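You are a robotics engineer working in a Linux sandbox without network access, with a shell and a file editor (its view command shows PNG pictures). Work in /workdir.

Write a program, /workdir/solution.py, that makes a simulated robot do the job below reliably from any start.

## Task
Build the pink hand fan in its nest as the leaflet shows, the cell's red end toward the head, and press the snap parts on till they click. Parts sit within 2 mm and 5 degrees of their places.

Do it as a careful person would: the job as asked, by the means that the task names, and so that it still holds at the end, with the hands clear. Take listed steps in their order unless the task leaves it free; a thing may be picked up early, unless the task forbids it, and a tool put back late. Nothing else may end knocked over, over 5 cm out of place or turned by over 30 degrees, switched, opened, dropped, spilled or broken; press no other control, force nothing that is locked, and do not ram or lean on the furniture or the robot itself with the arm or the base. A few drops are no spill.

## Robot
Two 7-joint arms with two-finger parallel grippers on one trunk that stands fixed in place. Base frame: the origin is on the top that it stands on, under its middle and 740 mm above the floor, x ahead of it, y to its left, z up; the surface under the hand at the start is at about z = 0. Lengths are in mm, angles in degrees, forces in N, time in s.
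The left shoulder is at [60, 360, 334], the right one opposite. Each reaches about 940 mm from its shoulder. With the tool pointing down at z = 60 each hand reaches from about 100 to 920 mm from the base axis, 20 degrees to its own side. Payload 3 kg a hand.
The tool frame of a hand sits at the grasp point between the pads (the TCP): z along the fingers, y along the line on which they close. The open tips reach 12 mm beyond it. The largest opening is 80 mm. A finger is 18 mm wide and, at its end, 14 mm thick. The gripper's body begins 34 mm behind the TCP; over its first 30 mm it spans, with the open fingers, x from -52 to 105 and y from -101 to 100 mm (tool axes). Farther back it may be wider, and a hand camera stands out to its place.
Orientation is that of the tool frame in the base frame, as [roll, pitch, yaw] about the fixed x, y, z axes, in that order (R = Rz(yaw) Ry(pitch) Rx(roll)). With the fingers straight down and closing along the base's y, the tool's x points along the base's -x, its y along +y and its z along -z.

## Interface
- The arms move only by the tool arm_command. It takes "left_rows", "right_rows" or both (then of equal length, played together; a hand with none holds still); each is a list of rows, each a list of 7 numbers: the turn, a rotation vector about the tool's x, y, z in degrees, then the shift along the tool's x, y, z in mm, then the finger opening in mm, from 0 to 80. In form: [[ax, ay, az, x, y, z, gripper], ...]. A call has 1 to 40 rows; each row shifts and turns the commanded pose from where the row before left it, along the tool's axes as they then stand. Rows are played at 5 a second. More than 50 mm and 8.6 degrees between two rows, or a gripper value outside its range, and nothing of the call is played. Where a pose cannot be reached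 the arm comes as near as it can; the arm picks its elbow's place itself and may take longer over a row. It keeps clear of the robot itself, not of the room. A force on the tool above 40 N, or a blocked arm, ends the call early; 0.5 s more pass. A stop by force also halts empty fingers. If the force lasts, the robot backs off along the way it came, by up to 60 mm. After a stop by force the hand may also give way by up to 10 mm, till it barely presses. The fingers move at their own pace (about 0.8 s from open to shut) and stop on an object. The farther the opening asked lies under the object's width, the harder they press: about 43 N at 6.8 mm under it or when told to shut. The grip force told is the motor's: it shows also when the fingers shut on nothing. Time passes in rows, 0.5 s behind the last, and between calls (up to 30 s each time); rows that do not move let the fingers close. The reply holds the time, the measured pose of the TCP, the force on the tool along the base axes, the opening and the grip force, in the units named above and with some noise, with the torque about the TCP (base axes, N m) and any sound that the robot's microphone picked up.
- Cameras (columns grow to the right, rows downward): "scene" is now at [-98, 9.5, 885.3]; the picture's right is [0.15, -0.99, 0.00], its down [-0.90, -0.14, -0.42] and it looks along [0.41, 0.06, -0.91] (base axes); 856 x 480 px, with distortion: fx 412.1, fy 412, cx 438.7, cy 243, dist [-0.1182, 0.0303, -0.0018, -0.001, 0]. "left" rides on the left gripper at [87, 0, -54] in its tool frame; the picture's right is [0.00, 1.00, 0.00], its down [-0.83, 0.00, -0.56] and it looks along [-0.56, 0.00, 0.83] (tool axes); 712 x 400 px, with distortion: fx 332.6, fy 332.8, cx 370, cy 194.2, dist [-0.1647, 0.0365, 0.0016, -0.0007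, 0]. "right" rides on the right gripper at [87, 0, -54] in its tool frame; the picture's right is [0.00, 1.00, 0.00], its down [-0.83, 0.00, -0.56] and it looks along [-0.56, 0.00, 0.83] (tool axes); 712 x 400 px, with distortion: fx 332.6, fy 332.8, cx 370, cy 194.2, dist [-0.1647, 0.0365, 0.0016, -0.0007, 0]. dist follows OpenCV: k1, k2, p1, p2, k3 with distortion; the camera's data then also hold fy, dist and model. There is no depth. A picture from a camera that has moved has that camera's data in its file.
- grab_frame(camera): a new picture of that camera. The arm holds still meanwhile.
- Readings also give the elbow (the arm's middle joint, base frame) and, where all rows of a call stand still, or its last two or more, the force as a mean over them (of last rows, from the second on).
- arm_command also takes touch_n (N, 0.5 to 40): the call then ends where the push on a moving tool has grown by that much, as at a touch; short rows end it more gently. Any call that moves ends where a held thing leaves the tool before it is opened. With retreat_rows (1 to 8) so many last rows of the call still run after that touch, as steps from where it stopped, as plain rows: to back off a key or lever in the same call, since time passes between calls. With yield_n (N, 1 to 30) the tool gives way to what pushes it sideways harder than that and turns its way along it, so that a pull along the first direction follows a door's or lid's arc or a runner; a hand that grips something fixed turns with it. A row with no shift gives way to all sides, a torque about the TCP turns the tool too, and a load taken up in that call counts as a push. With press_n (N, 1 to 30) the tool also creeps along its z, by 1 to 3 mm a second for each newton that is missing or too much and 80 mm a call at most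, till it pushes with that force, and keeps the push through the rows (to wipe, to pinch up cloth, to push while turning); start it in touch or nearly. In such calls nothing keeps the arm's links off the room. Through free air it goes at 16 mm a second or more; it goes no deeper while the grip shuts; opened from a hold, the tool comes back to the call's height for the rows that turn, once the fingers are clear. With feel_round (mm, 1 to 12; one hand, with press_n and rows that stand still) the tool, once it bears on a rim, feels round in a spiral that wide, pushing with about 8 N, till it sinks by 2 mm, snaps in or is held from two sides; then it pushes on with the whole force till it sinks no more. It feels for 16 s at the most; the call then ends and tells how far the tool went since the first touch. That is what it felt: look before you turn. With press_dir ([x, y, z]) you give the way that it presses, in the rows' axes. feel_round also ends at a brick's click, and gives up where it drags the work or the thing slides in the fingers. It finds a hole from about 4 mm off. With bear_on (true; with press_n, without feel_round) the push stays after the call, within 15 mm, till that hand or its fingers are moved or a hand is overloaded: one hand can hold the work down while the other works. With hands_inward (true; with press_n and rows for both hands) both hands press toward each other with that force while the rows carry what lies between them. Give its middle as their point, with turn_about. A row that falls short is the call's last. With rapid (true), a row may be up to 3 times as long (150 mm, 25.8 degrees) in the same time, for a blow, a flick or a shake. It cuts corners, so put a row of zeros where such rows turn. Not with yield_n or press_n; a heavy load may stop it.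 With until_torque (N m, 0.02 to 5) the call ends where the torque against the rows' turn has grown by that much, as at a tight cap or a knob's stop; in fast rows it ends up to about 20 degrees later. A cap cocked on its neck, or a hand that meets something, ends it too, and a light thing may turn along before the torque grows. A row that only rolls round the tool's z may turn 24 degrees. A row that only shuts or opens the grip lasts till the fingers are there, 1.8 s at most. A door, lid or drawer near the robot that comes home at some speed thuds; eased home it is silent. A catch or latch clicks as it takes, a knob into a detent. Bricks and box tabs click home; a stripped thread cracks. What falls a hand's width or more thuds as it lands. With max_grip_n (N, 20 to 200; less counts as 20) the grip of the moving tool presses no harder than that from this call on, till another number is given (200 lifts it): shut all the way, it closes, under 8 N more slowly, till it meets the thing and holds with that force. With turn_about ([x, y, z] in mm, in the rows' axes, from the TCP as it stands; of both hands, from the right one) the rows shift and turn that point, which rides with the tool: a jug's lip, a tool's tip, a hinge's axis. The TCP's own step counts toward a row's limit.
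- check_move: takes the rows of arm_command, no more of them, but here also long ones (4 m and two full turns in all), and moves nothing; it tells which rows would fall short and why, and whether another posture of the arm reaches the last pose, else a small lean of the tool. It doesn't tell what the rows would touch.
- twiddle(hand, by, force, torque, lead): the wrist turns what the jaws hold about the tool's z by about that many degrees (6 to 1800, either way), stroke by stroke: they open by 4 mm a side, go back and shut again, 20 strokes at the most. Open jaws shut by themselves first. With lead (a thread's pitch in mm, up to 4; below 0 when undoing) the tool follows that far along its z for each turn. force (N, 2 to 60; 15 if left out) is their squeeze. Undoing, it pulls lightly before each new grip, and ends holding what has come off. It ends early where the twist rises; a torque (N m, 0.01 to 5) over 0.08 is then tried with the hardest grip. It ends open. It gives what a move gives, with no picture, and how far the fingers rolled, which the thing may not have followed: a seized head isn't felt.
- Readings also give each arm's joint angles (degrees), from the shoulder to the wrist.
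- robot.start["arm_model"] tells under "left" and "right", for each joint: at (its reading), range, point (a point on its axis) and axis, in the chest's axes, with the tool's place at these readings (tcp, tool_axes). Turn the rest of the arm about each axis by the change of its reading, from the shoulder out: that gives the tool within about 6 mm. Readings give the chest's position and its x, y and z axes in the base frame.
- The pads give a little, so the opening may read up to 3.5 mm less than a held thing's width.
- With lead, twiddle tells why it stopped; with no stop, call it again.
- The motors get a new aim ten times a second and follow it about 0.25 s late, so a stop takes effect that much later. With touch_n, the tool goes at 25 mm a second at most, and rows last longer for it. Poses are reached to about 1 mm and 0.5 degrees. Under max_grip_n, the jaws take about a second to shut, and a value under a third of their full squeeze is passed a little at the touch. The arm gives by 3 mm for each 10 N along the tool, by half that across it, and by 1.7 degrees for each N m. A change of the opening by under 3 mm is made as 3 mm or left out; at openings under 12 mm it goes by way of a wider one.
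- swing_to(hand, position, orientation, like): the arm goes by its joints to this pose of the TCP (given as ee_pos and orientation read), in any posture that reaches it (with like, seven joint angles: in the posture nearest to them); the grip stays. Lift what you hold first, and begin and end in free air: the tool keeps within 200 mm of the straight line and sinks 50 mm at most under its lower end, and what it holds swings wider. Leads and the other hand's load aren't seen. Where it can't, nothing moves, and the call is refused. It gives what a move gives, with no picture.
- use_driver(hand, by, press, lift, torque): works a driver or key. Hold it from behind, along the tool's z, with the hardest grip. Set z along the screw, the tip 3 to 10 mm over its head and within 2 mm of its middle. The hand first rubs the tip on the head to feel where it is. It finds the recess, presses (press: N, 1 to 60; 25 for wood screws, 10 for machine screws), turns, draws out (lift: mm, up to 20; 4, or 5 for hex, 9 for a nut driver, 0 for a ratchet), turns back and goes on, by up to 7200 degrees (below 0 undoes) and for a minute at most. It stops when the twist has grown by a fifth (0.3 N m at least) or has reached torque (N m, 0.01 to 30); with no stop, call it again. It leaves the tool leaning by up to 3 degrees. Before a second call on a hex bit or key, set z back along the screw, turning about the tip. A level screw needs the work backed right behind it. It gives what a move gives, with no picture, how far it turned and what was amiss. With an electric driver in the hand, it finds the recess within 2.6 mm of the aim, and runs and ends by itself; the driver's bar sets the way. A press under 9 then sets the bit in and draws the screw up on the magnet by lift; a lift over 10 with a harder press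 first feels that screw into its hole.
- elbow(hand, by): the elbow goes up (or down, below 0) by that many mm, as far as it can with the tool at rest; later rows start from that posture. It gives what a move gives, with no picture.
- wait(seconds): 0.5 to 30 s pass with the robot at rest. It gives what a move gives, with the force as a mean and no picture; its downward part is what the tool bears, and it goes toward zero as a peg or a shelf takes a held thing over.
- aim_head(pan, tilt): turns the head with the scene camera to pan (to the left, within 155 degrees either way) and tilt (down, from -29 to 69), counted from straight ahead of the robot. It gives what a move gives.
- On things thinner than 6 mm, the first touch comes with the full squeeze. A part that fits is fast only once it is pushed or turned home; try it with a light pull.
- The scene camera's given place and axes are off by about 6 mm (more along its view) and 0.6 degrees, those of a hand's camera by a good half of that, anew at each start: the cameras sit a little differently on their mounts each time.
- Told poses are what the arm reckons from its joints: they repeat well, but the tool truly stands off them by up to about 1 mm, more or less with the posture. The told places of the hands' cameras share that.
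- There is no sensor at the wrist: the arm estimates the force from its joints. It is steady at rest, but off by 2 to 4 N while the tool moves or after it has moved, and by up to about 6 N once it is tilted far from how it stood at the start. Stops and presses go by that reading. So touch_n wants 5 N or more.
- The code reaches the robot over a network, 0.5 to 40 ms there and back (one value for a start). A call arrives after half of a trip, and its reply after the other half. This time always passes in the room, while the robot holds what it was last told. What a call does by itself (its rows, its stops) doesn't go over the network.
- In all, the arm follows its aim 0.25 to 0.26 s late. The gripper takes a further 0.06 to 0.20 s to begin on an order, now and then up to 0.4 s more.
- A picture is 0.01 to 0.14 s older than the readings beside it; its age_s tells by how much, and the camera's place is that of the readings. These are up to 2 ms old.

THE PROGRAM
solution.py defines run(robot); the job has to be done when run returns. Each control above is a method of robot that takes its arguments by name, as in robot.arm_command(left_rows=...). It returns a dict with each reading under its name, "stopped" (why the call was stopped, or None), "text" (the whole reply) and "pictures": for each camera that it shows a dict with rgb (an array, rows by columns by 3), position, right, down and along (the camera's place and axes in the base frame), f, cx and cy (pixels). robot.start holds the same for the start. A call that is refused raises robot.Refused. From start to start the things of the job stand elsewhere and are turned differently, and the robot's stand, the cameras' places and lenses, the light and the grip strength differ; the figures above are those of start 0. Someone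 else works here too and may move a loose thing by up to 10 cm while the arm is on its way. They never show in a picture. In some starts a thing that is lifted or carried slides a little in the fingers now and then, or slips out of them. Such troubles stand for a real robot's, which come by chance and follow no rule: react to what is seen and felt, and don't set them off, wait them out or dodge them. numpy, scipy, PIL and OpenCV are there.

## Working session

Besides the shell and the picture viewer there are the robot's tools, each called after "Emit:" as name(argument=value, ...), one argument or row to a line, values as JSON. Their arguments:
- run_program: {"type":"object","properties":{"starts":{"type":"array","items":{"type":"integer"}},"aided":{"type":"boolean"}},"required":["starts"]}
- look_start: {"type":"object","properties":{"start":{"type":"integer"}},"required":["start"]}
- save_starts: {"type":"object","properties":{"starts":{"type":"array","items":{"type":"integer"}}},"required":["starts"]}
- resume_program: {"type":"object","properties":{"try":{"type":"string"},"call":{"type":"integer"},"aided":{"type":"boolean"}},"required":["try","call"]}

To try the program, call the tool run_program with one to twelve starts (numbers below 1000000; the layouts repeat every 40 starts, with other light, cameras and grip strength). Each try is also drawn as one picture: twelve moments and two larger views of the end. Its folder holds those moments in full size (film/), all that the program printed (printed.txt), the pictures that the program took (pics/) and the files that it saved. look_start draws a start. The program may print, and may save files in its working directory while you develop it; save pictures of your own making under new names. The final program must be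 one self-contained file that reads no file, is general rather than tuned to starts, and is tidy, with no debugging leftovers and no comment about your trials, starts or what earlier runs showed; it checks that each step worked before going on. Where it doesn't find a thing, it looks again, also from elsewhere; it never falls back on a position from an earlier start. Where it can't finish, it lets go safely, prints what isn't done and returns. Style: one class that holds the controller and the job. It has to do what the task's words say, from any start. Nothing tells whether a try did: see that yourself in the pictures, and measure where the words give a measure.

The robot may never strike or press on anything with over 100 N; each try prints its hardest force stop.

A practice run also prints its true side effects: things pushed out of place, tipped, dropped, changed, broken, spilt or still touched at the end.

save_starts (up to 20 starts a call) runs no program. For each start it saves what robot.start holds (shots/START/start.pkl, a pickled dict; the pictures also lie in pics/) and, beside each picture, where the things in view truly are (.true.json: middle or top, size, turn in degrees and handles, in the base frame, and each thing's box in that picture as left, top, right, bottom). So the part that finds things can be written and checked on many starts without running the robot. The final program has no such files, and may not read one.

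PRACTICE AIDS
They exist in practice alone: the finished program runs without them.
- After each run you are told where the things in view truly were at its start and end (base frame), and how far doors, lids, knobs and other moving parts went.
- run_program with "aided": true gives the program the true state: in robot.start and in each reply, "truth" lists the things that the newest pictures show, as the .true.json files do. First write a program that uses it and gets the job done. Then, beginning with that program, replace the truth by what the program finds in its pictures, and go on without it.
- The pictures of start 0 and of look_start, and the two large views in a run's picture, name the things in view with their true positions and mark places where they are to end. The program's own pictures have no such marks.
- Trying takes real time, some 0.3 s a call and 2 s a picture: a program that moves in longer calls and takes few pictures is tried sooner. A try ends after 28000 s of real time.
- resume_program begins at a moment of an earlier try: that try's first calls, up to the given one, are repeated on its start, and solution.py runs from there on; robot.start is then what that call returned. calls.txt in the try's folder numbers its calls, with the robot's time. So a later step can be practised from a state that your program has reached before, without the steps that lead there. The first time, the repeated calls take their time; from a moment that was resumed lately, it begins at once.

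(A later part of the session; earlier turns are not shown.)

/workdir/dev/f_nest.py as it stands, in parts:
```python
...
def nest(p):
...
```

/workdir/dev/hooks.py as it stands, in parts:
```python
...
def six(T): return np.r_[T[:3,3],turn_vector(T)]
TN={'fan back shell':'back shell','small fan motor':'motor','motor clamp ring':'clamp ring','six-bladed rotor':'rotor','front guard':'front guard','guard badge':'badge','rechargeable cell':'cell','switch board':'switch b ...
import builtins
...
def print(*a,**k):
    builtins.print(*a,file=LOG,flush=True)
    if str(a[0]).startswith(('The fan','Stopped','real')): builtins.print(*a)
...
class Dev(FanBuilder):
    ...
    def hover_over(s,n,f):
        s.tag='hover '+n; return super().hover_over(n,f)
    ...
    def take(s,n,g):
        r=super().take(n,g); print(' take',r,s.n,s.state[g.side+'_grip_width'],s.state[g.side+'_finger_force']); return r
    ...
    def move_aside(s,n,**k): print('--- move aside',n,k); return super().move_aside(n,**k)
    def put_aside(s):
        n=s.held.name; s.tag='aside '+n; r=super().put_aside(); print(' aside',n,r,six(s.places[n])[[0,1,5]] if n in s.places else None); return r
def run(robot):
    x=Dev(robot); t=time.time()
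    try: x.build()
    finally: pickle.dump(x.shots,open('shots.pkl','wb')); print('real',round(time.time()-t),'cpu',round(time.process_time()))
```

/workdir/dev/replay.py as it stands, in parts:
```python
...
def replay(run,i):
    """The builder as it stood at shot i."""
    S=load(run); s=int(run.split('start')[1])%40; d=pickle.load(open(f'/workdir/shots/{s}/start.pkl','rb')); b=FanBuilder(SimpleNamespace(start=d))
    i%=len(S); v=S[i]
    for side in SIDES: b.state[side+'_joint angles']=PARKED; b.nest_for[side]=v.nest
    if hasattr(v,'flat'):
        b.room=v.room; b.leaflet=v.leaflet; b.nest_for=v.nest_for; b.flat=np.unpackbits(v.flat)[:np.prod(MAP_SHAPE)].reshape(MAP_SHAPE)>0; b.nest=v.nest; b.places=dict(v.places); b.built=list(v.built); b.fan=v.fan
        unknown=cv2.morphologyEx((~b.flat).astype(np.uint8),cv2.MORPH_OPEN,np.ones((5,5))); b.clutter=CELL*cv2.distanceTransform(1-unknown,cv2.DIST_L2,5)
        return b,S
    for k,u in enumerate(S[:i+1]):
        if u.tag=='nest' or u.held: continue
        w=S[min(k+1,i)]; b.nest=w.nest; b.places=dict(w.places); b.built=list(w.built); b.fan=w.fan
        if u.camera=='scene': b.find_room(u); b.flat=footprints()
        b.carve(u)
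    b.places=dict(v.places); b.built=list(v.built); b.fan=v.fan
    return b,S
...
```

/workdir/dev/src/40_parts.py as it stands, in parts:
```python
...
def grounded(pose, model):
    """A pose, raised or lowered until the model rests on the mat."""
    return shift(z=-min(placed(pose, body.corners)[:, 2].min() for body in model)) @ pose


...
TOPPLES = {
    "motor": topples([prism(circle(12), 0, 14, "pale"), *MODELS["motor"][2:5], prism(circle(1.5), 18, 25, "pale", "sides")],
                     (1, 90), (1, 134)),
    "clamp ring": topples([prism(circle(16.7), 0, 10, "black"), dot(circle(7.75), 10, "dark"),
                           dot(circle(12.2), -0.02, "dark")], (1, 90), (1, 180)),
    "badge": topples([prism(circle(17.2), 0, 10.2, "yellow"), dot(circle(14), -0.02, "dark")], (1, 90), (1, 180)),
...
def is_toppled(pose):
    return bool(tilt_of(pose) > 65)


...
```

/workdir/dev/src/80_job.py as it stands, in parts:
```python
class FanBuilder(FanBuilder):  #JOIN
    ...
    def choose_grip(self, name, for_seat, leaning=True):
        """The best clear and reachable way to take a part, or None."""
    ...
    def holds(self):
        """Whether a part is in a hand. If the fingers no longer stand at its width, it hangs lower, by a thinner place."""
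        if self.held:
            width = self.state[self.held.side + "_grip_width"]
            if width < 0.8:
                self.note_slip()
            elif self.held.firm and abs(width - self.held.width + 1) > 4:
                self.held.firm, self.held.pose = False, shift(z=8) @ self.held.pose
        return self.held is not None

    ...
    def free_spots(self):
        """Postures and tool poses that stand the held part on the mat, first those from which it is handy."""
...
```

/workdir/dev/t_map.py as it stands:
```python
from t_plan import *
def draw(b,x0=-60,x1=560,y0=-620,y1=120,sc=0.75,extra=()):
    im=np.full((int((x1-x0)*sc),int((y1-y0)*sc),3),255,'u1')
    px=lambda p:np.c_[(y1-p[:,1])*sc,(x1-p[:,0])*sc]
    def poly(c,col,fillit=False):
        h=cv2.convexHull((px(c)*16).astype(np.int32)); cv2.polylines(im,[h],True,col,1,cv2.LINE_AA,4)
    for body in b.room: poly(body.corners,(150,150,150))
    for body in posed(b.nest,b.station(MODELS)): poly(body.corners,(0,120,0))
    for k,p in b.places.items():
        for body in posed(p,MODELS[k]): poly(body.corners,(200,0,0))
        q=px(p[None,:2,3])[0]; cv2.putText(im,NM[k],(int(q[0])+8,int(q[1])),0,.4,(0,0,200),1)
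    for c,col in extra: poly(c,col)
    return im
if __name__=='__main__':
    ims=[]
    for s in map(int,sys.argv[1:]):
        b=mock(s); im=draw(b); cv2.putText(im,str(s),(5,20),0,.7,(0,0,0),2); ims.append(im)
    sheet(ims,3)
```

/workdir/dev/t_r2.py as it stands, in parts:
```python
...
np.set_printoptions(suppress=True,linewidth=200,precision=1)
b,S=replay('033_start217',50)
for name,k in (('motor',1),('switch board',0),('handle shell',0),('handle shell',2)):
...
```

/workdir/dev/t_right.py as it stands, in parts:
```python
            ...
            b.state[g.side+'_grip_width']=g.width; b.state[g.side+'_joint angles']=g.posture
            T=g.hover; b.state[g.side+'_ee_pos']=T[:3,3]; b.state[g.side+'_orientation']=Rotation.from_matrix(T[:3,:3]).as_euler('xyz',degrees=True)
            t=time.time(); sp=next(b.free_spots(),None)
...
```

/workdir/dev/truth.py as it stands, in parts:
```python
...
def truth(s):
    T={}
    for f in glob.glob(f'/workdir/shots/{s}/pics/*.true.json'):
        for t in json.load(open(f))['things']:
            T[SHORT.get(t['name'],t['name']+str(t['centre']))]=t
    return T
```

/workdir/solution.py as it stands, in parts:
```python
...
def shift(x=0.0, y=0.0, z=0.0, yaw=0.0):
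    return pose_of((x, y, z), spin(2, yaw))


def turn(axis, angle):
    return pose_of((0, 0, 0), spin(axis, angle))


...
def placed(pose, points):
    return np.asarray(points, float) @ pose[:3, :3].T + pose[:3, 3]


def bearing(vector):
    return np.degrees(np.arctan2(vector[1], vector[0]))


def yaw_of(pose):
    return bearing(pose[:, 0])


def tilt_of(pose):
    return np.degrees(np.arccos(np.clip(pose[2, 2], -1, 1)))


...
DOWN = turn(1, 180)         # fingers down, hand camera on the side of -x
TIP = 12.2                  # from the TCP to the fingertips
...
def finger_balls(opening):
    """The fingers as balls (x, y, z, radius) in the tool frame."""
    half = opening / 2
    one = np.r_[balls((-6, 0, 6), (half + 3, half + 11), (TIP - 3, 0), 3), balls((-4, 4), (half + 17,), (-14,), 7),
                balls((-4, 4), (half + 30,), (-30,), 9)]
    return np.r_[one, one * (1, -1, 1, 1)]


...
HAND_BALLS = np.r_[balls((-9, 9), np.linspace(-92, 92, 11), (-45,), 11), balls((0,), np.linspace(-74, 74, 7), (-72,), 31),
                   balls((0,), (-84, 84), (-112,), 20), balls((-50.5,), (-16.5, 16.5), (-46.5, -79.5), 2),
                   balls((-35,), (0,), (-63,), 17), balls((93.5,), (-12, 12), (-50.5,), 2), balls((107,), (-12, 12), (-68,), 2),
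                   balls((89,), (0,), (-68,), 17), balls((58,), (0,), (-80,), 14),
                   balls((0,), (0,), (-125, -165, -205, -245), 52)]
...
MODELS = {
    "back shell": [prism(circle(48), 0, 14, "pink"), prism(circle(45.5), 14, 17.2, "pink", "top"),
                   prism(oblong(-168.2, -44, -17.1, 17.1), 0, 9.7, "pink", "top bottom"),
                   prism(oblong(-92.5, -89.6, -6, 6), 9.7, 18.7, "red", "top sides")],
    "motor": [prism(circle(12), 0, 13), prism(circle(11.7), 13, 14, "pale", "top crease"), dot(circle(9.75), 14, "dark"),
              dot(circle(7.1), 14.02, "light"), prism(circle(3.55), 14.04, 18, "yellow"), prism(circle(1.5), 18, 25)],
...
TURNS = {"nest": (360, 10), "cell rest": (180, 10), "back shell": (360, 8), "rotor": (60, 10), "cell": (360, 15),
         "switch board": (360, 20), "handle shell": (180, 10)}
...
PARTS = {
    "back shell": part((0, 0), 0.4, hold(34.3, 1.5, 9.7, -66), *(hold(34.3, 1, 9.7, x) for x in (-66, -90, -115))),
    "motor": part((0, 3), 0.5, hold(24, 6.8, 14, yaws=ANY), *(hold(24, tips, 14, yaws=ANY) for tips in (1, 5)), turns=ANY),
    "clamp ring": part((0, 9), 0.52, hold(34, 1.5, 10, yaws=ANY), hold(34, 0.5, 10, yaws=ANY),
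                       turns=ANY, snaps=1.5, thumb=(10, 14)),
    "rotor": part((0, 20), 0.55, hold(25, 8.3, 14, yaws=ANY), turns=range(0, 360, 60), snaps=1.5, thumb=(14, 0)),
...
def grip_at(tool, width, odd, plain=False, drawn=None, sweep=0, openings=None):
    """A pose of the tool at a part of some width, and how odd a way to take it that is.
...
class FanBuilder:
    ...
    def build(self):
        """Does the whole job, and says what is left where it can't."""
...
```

```bash
cd /workdir/dev; cat > x_top.py <<'E'
class Top(Dev):
    want=None
    def toppling(s,name):
        pose,body,tilt=s.places[name],MODELS[name][0].corners,tilt_of(s.places[name])
        along=pose[:3,0]*max(0,np.ptp(body[:,0])/2-20)
        if tilt>30: headings=[bearing(pose[:3,2])]
        elif PARTS[name].round: headings=range(0,360,45)
        else: headings=[yaw_of(pose)+s.way]
        for heading,flip,(first,last) in product(headings,(0,180),((48,-33),(-33,48),(42,-48),(-48,42),(48,-42),(-42,48))):
            for sign in ((1,-1) if along.any() and tilt<30 else (1,)):
                frame=shift(yaw=heading)
                middle=placed(pose,body.mean(0))+along*sign*np.sign(along@(frame[:3,0]+(0,0,1)))
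                tips=max(1.3,0.5+8*np.sin(np.radians(abs(first))))
                depth=min(5,(middle[2]-tips)/np.cos(np.radians(first)))
                tool=shift(*middle,heading+flip)@DOWN@turn(1,first)@shift(z=depth-TIP)
                p=pose@shift(yaw=yaw_of(inv(pose)@tool@DOWN)) if PARTS[name].round and name not in TURNS and tilt<65 else pose
                rest=grounded(DOWN@turn(1,last)@inv(tool)@p,MODELS[name])
                hand=np.r_[HAND_BALLS+(0,0,0,3),finger_balls(0)]
                fall=max(0,(hand[:,3]-placed(rest@inv(p)@tool,hand[:,:3])[:,2]).max())
                if depth>-5 and fall<6 and abs(tilt_of(rest)-s.want)<25 and (not along.any() or abs(first-last)==90):
                    rest=shift(*-placed(rest,body.mean(0))[:2],fall)@rest
                    yield grip_at(tool,np.ptp(placed(inv(frame)@p,body)[:,1]),abs(tilt_of(rest)-s.want)+10*fall,rest=rest)
    def plain_grips(s,n): return s.toppling(n) if s.want else super().plain_grips(n)
    def leaning_grips(s,n): return () if s.want else super().leaning_grips(n)
    def righting_grips(s,n): return s.toppling(n) if s.want else super().righting_grips(n)
    def is_handy(s,n,places):
        if not s.want: return super().is_handy(n,places)
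        if not s.more: return True
        w=s.want; s.want=s.more; r=super().is_handy(n,places); s.want=w; return r
    def tell(s,n,what):
        t=s.truth.get(n); print('#####',what,n,'true',t and (t['centre'],t['tilt'],t['yaw']),'mine',n in s.places and (placed(s.places[n],MODELS[n][0].corners.mean(0)).round(1),round(tilt_of(s.places[n]))))
    def examine(s,v,n):
        r=super().examine(v,n); s.tell(n,'seen '+str(r)); return r
    def clear_the_way(s):
        super().clear_the_way()
        rng=np.random.default_rng(int(s.nest[0,3]*7+s.nest[1,3]*3)%1000)
        for n in TOPPLES:
            steps=[90,180][:1 if n=='switch board' else 2 if n=='handle shell' else rng.integers(1,3)]; s.way=rng.choice([0,90]) if n=='switch board' else 0
            print('########## topple',n,steps,s.n)
            s.move_aside(n)
            for k,w in enumerate(steps):
                s.want=w; s.more=steps[k+1] if k+1<len(steps) else None
                ok=s.move_aside(n); s.want=None; s.slipped.add(n); s.tell(n,f'laid {w} {ok}')
                if not ok: break
            if n in s.places:
                m=placed(s.places[n],MODELS[n][0].corners.mean(0)); s.places[n]=shift(m[0]+12,m[1]-9,0,yaw_of(s.places[n])+25)
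            for k in range(5):
                g=s.hover_over(n,True)
                if g is None or not is_toppled(g.part): break
                if s.take(n,g): s.put_aside()
            s.tell(n,f'END {g and g.direct} after {k}')
def run(robot):
    x=Top(robot); t=time.time()
    try: x.build()
    finally: pickle.dump(x.shots,open('shots.pkl','wb')); print('real',round(time.time()-t),'cpu',round(time.process_time()))
E
cd ..; python dev/build.py hooks.py x_top.py; python -c "
import ast;ast.parse(open('solution.py').read())"; cat dev/build.py; cat dev/sm; cat dev/tl
```

```text
1866 lines
import glob,sys,re
src=''.join(open(f).read() for f in sorted(glob.glob('/workdir/dev/src/*.py')))
src=re.sub(r'class FanBuilder\(FanBuilder\):  #JOIN\n','',src)
for extra in sys.argv[1:]: src+='\n\n'+open('/workdir/dev/'+extra).read()
open('/workdir/solution.py','w').write(src)
compile(src,'solution.py','exec'); print(len(src.splitlines()),'lines')
#!/bin/bash
# sm RUN: notable lines of each start
for f in /workdir/runs/$1_start*/log.txt; do echo "## $(basename $(dirname $f))"; grep -E "STOP|REFUSED|None [0-9]|unsure|search ->|False|FEEL|HEARD|^Stopped|Trace|Error" $f | grep -vE "^ press False|handy|^  swing|move aside" | sed -E 's/\((left|right) hand\)//; s/; the commanded.*//; s/\(the readings.*//; s/\] \[.*it found no.*/]/' | cut -c1-110 | uniq | head -${2:-10}; done
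#!/bin/bash
# tl RUN START PATTERN [N]: log from the first line matching PATTERN
awk -v p="$3" 'f||$0~p{f=1;print}' /workdir/runs/$1_start$2/log.txt | cut -c1-${5:-170} | head -${4:-40}
```

```bash
cd /workdir/dev; cat > t_r3.py <<'E'
from replay import *
Dev=FanBuilder
exec(open('x_top.py').read())
np.set_printoptions(suppress=True,linewidth=200,precision=1)
b,S=replay('033_start217',50); b.__class__=Top
for name,way in [(n,0) for n in TOPPLES]+[('switch board',90)]:
        b.built=[]; b.way=way
        b.places={name:shift(330,-150,0,25)}; b.barred=[]; b.held=None
        for w,more in ((90,180),(180,None))[:1+(name!='switch board')]:
            b.want=w; b.more=more if name!='switch board' else None
            pose=b.places[name]; G=list(b.toppling(name)); g=b.choose_grip(name,False)
            if g is None: print(name,w,len(G),'NO GRIP'); break
            print(name,w,len(G),g.side,round(g.cost),'rest',round(tilt_of(g.rest)))
            del b.places[name]
            b.held=SimpleNamespace(side=g.side,name=name,pose=inv(g.tool)@g.part,width=g.width,rest=g.rest,firm=True)
            b.state[g.side+'_grip_width']=g.width; b.state[g.side+'_joint angles']=g.posture
            T=g.hover; b.state[g.side+'_ee_pos']=T[:3,3]; b.state[g.side+'_orientation']=Rotation.from_matrix(T[:3,:3]).as_euler('xyz',degrees=True)
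            t=time.time(); sp=next(b.free_spots(),None)
            if sp is None: print('   NO SPOT'); break
            p=sp[1]@b.held.pose; print('    spot',p[:3,3],'tilt',round(tilt_of(p)),'hand',round(tilt_of(sp[1]@DOWN)),round(time.time()-t,1))
            b.places[name]=grounded(p,MODELS[name]) if is_toppled(p) else shift(*p[:2,3],0,yaw_of(p)); b.held=None
E
timeout 550 python t_r3.py
```

```text
motor 90 64 left 103 rest 81
    spot [ 333.5 -115.6   11.9] tilt 81 hand 33 1.6
motor 180 4 right 120 rest 162
    spot [236.  -45.1  24.3] tilt 162 hand 33 1.5
clamp ring 90 80 left 63 rest 81
    spot [ 334.5 -116.7   16.5] tilt 81 hand 33 1.6
clamp ring 180 4 right 70 rest 162
    spot [ 363.  -146.7   14.7] tilt 162 hand 33 1.2
badge 90 80 left 62 rest 81
    spot [ 334.4 -116.6   17. ] tilt 81 hand 33 1.5
badge 180 4 right 69 rest 162
    spot [ 363.  -146.8   15. ] tilt 162 hand 33 1.1
switch board 90 2 left 224 rest 81
    spot [312.9 -70.1  11.9] tilt 81 hand 48 0.7
handle shell 90 14 left 166 rest 90
    spot [306.9 -64.   62.8] tilt 90 hand 42 0.4
handle shell 180 2 right 145 rest 180
    spot [ 313.  -120.2   17.5] tilt 180 hand 42 0.3
push button 90 64 right 88 rest 81
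    spot [285.1 -73.1   7.4] tilt 81 hand 48 0.5
push button 180 4 left 228 rest 162
    spot [337.1 -69.3  12. ] tilt 162 hand 48 0.6
switch board 90 2 left 97 rest 81
    spot [334.6 -97.4  11.9] tilt 81 hand 48 0.4
```

Emit:
run_program(
  starts=[240,243,249,252,256,262],
  aided=true,
)

```text
start 240: the program ran to its end; ended at 1363 s after 876 calls; force stops 1, the hardest at 40 N; side effects: none; picture: runs/034_start240/film.png
truly, at the start (base frame, mm): fan back shell middle [221.0, 248.0, 10.0], turned -90.0 degrees; small fan motor middle [367.0, -139.0, 13.0], turned 31.0 degrees; switch board middle [151.0, 32.0, 10.0], turned -8.0 degrees; motor clamp ring middle [340.0, -82.0, 5.0], turned 143.0 degrees; six-bladed rotor middle [338.0, -265.0, 7.0], turned 21.0 degrees; front guard middle [406.0, 361.0, 16.0], turned -105.0 degrees; guard badge middle [140.0, -240.0, 5.0], turned 80.0 degrees; rechargeable cell middle [262.0, -23.0, 9.0], turned 106.0 degrees; handle shell middle [277.0, 399.0, 9.0], turned -19.0 degrees; push button middle [208.0, -196.0, 5.0], turned -66.0 degrees; hand fan leaflet middle [560.0, 47.0, 133.0], turned -89.0 degrees
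truly, at the end (base frame, mm): fan back shell middle [303.0, 80.0, 20.0], turned -90.0 degrees; small fan motor middle [363.0, 80.0, 25.0], turned -15.0 degrees; switch board middle [268.0, -190.0, 10.0], turned -45.0 degrees; motor clamp ring middle [416.0, -245.0, 5.0], turned 17.0 degrees; six-bladed rotor middle [338.0, -265.0, 7.0], turned 21.0 degrees; front guard middle [406.0, 361.0, 16.0], turned -105.0 degrees; guard badge middle [361.0, -80.0, 5.0], turned -88.0 degrees; rechargeable cell middle [262.0, -23.0, 9.0], turned 106.0 degrees; handle shell middle [413.0, 481.0, 9.0], turned 135.0 degrees; push button middle [448.0, -62.0, 7.0], turned -168.0 degrees
Stopped: the clamp ring would not go into its place. Not fitted: clamp ring, rotor, front guard, badge, cell, switch board, handle shell, push button.
real 1364 cpu 325

start 243: the program ran to its end; ended at 1639 s after 1075 calls; force stops 0; side effects: none; picture: runs/034_start243/film.png
truly, at the start (base frame, mm): fan back shell middle [366.0, 215.0, 10.0], turned -85.0 degrees; small fan motor middle [104.0, -220.0, 13.0], turned -98.0 degrees; switch board middle [257.0, -257.0, 10.0], turned -152.0 degrees; motor clamp ring middle [423.0, -329.0, 5.0], turned 14.0 degrees; six-bladed rotor middle [295.0, -319.0, 7.0], turned -110.0 degrees; front guard middle [538.0, 393.0, 16.0], turned -160.0 degrees; guard badge middle [407.0, -227.0, 5.0], turned 151.0 degrees; rechargeable cell middle [396.0, 26.0, 19.0], turned -65.0 degrees; handle shell middle [361.0, 375.0, 9.0], turned -18.0 degrees; push button middle [455.0, -107.0, 5.0], turned -35.0 degrees; hand fan leaflet middle [610.0, 54.0, 133.0], turned -88.0 degrees; unfinished fan middle [466.0, -547.0, 34.0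], turned -87.0 degrees; unfinished fan middle [381.0, -463.0, 34.0], turned -93.0 degrees; unfinished fan middle [466.0, -628.0, 34.0], turned -92.0 degrees; unfinished fan middle [291.0, -549.0, 34.0], turned -85.0 degrees; unfinished fan middle [291.0, -622.0, 34.0], turned -94.0 degrees
truly, at the end (base frame, mm): fan back shell middle [353.0, 30.0, 20.0], turned -90.0 degrees; small fan motor middle [457.0, -265.0, 12.0], turned -135.0 degrees; switch board middle [185.0, -142.0, 10.0], turned -135.0 degrees; motor clamp ring middle [415.0, -129.0, 5.0], turned -36.0 degrees; six-bladed rotor middle [295.0, -319.0, 7.0], turned -110.0 degrees; front guard middle [538.0, 393.0, 16.0], turned -160.0 degrees; guard badge middle [263.0, -219.0, 5.0], turned -159.0 degrees; rechargeable cell middle [388.0, -97.0, 9.0], turned -89.0 degrees; handle shell middle [188.0, 155.0, 9.0], turned 0.0 degrees; push button middle [488.0, -394.0, 5.0], turned -6.0 degrees
Stopped: the motor can't be reached. Not fitted: motor, clamp ring, rotor, front guard, badge, cell, switch board, handle shell, push button.
real 1491 cpu 355

start 249: the program ran to its end; ended at 1757 s after 999 calls; force stops 1, the hardest at 40 N; side effects: none; picture: runs/034_start249/film.png
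truly, at the start (base frame, mm): fan back shell middle [361.0, 213.0, 10.0], turned -102.0 degrees; small fan motor middle [412.0, -299.0, 13.0], turned 78.0 degrees; switch board middle [217.0, -228.0, 10.0], turned 97.0 degrees; motor clamp ring middle [425.0, -78.0, 5.0], turned 73.0 degrees; six-bladed rotor middle [550.0, -281.0, 7.0], turned 82.0 degrees; front guard middle [466.0, 361.0, 16.0], turned -76.0 degrees; guard badge middle [137.0, -80.0, 5.0], turned 129.0 degrees; rechargeable cell middle [290.0, -384.0, 9.0], turned -91.0 degrees; handle shell middle [261.0, 352.0, 9.0], turned -124.0 degrees; push button middle [191.0, 84.0, 5.0], turned 25.0 degrees; hand fan leaflet middle [627.0, 30.0, 133.0], turned -90.0 degrees; unfinished fan middle [381.0, -463.0, 34.0], turned -93.0 degrees; unfinished fan middle [466.0, -548.0, 34.0], turned -87.0 degrees; cell rest middle [288.0, -135.0, 9.0], turned -90.0 degrees
truly, at the end (base frame, mm): fan back shell middle [353.0, 30.0, 20.0], turned -90.0 degrees; small fan motor middle [377.0, -134.0, 12.0], turned 51.0 degrees; switch board middle [436.0, -92.0, 10.0], turned -135.0 degrees; motor clamp ring middle [382.0, -137.0, 16.0], turned 44.0 degrees; six-bladed rotor middle [550.0, -281.0, 7.0], turned 82.0 degrees; front guard middle [466.0, 361.0, 16.0], turned -76.0 degrees; guard badge middle [406.0, -162.0, 5.0], turned 111.0 degrees; rechargeable cell middle [267.0, -224.0, 9.0], turned -45.0 degrees; handle shell middle [387.0, 430.0, 9.0], turned 180.0 degrees; push button middle [199.0, 159.0, 5.0], turned -9.0 degrees
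Stopped: the motor was not found. Not fitted: motor, clamp ring, rotor, front guard, badge, cell, switch board, handle shell, push button.
real 1570 cpu 442

start 252: the program ran to its end; ended at 1267 s after 883 calls; force stops 2, the hardest at 40 N; side effects: none; picture: runs/034_start252/film.png
truly, at the start (base frame, mm): fan back shell middle [364.0, 71.0, 10.0], turned -107.0 degrees; small fan motor middle [459.0, -219.0, 13.0], turned 113.0 degrees; switch board middle [487.0, -373.0, 10.0], turned 88.0 degrees; motor clamp ring middle [276.0, -334.0, 5.0], turned -137.0 degrees; six-bladed rotor middle [570.0, -372.0, 7.0], turned -121.0 degrees; front guard middle [406.0, 220.0, 16.0], turned -97.0 degrees; guard badge middle [416.0, -363.0, 5.0], turned 106.0 degrees; rechargeable cell middle [104.0, -165.0, 9.0], turned -29.0 degrees; handle shell middle [233.0, 255.0, 9.0], turned 73.0 degrees; push button middle [315.0, -434.0, 5.0], turned 48.0 degrees; hand fan leaflet middle [627.0, -70.0, 133.0], turned -90.0 degrees; cell rest middle [288.0, -235.0, 9.0], turned -90.0 degrees; unfinished fan middle [381.0, -563.0, 34.0], turned -93.0 degrees; unfinished fan middle [466.0, -647.0, 34.0], turned -87.0 degrees; unfinished fan middle [291.0, -649.0, 34.0], turned -85.0 degrees
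truly, at the end (base frame, mm): fan back shell middle [353.0, -71.0, 20.0], turned -90.0 degrees; small fan motor middle [413.0, -71.0, 25.0], turned -155.0 degrees; switch board middle [441.0, -295.0, 10.0], turned 90.0 degrees; motor clamp ring middle [490.0, -370.0, 5.0], turned -45.0 degrees; six-bladed rotor middle [570.0, -372.0, 7.0], turned -121.0 degrees; front guard middle [406.0, 220.0, 16.0], turned -97.0 degrees; guard badge middle [432.0, -387.0, 5.0], turned -78.0 degrees; rechargeable cell middle [140.0, -253.0, 9.0], turned 157.0 degrees; handle shell middle [289.0, 179.0, 9.0], turned 90.0 degrees; push button middle [210.0, 104.0, 5.0], turned -11.0 degrees
Stopped: the clamp ring would not go into its place. Not fitted: clamp ring, rotor, front guard, badge, cell, switch board, handle shell, push button.
real 1232 cpu 268

start 256: the program ran to its end; ended at 985 s after 656 calls; force stops 1, the hardest at 40 N; side effects: none; picture: runs/034_start256/film.png
truly, at the start (base frame, mm): fan back shell middle [362.0, 55.0, 10.0], turned -96.0 degrees; small fan motor middle [311.0, -335.0, 13.0], turned -91.0 degrees; switch board middle [200.0, -8.0, 10.0], turned 129.0 degrees; motor clamp ring middle [92.0, -185.0, 5.0], turned -179.0 degrees; six-bladed rotor middle [360.0, -415.0, 7.0], turned -96.0 degrees; front guard middle [432.0, 252.0, 16.0], turned -131.0 degrees; guard badge middle [487.0, -323.0, 5.0], turned -94.0 degrees; rechargeable cell middle [423.0, -217.0, 9.0], turned -126.0 degrees; handle shell middle [188.0, 200.0, 9.0], turned -168.0 degrees; push button middle [180.0, -89.0, 5.0], turned -146.0 degrees; hand fan leaflet middle [627.0, -70.0, 133.0], turned -90.0 degrees; cell rest middle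 [288.0, -235.0, 9.0], turned -90.0 degrees; unfinished fan middle [381.0, -563.0, 34.0], turned -93.0 degrees; unfinished fan middle [466.0, -648.0, 34.0], turned -87.0 degrees; unfinished fan middle [291.0, -649.0, 34.0], turned -85.0 degrees
truly, at the end (base frame, mm): 
Stopped: the clamp ring can't be reached. Not fitted: clamp ring, rotor, front guard, badge, cell, switch board, handle shell, push button.
real 878 cpu 201

start 262: the program ran to its end; ended at 1584 s after 936 calls; force stops 0; side effects: none; picture: runs/034_start262/film.png
truly, at the start (base frame, mm): fan back shell middle [379.0, 176.0, 10.0], turned -84.0 degrees; small fan motor middle [194.0, -5.0, 13.0], turned 111.0 degrees; switch board middle [341.0, -333.0, 10.0], turned 46.0 degrees; motor clamp ring middle [156.0, -156.0, 5.0], turned 75.0 degrees; six-bladed rotor middle [474.0, -228.0, 7.0], turned -79.0 degrees; front guard middle [241.0, 363.0, 16.0], turned -143.0 degrees; guard badge middle [298.0, -341.0, 5.0], turned 56.0 degrees; rechargeable cell middle [426.0, -112.0, 9.0], turned 109.0 degrees; handle shell middle [176.0, 179.0, 9.0], turned -7.0 degrees; push button middle [296.0, -64.0, 5.0], turned 166.0 degrees; hand fan leaflet middle [617.0, 68.0, 133.0], turned -89.0 degrees; unfinished fan middle [466.0, -547.0, 34.0], turned -87.0 degrees; unfinished fan middle [381.0, -463.0, 34.0], turned -93.0 degrees; unfinished fan middle [466.0, -628.0, 34.0], turned -92.0 degrees; unfinished fan middle [291.0, -549.0, 34.0], turned -85.0 degrees; unfinished fan middle [291.0, -622.0, 34.0], turned -94.0 degrees
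truly, at the end (base frame, mm): 
Stopped: the motor was not found. Not fitted: motor, clamp ring, rotor, front guard, badge, cell, switch board, handle shell, push button.
real 1419 cpu 320
```

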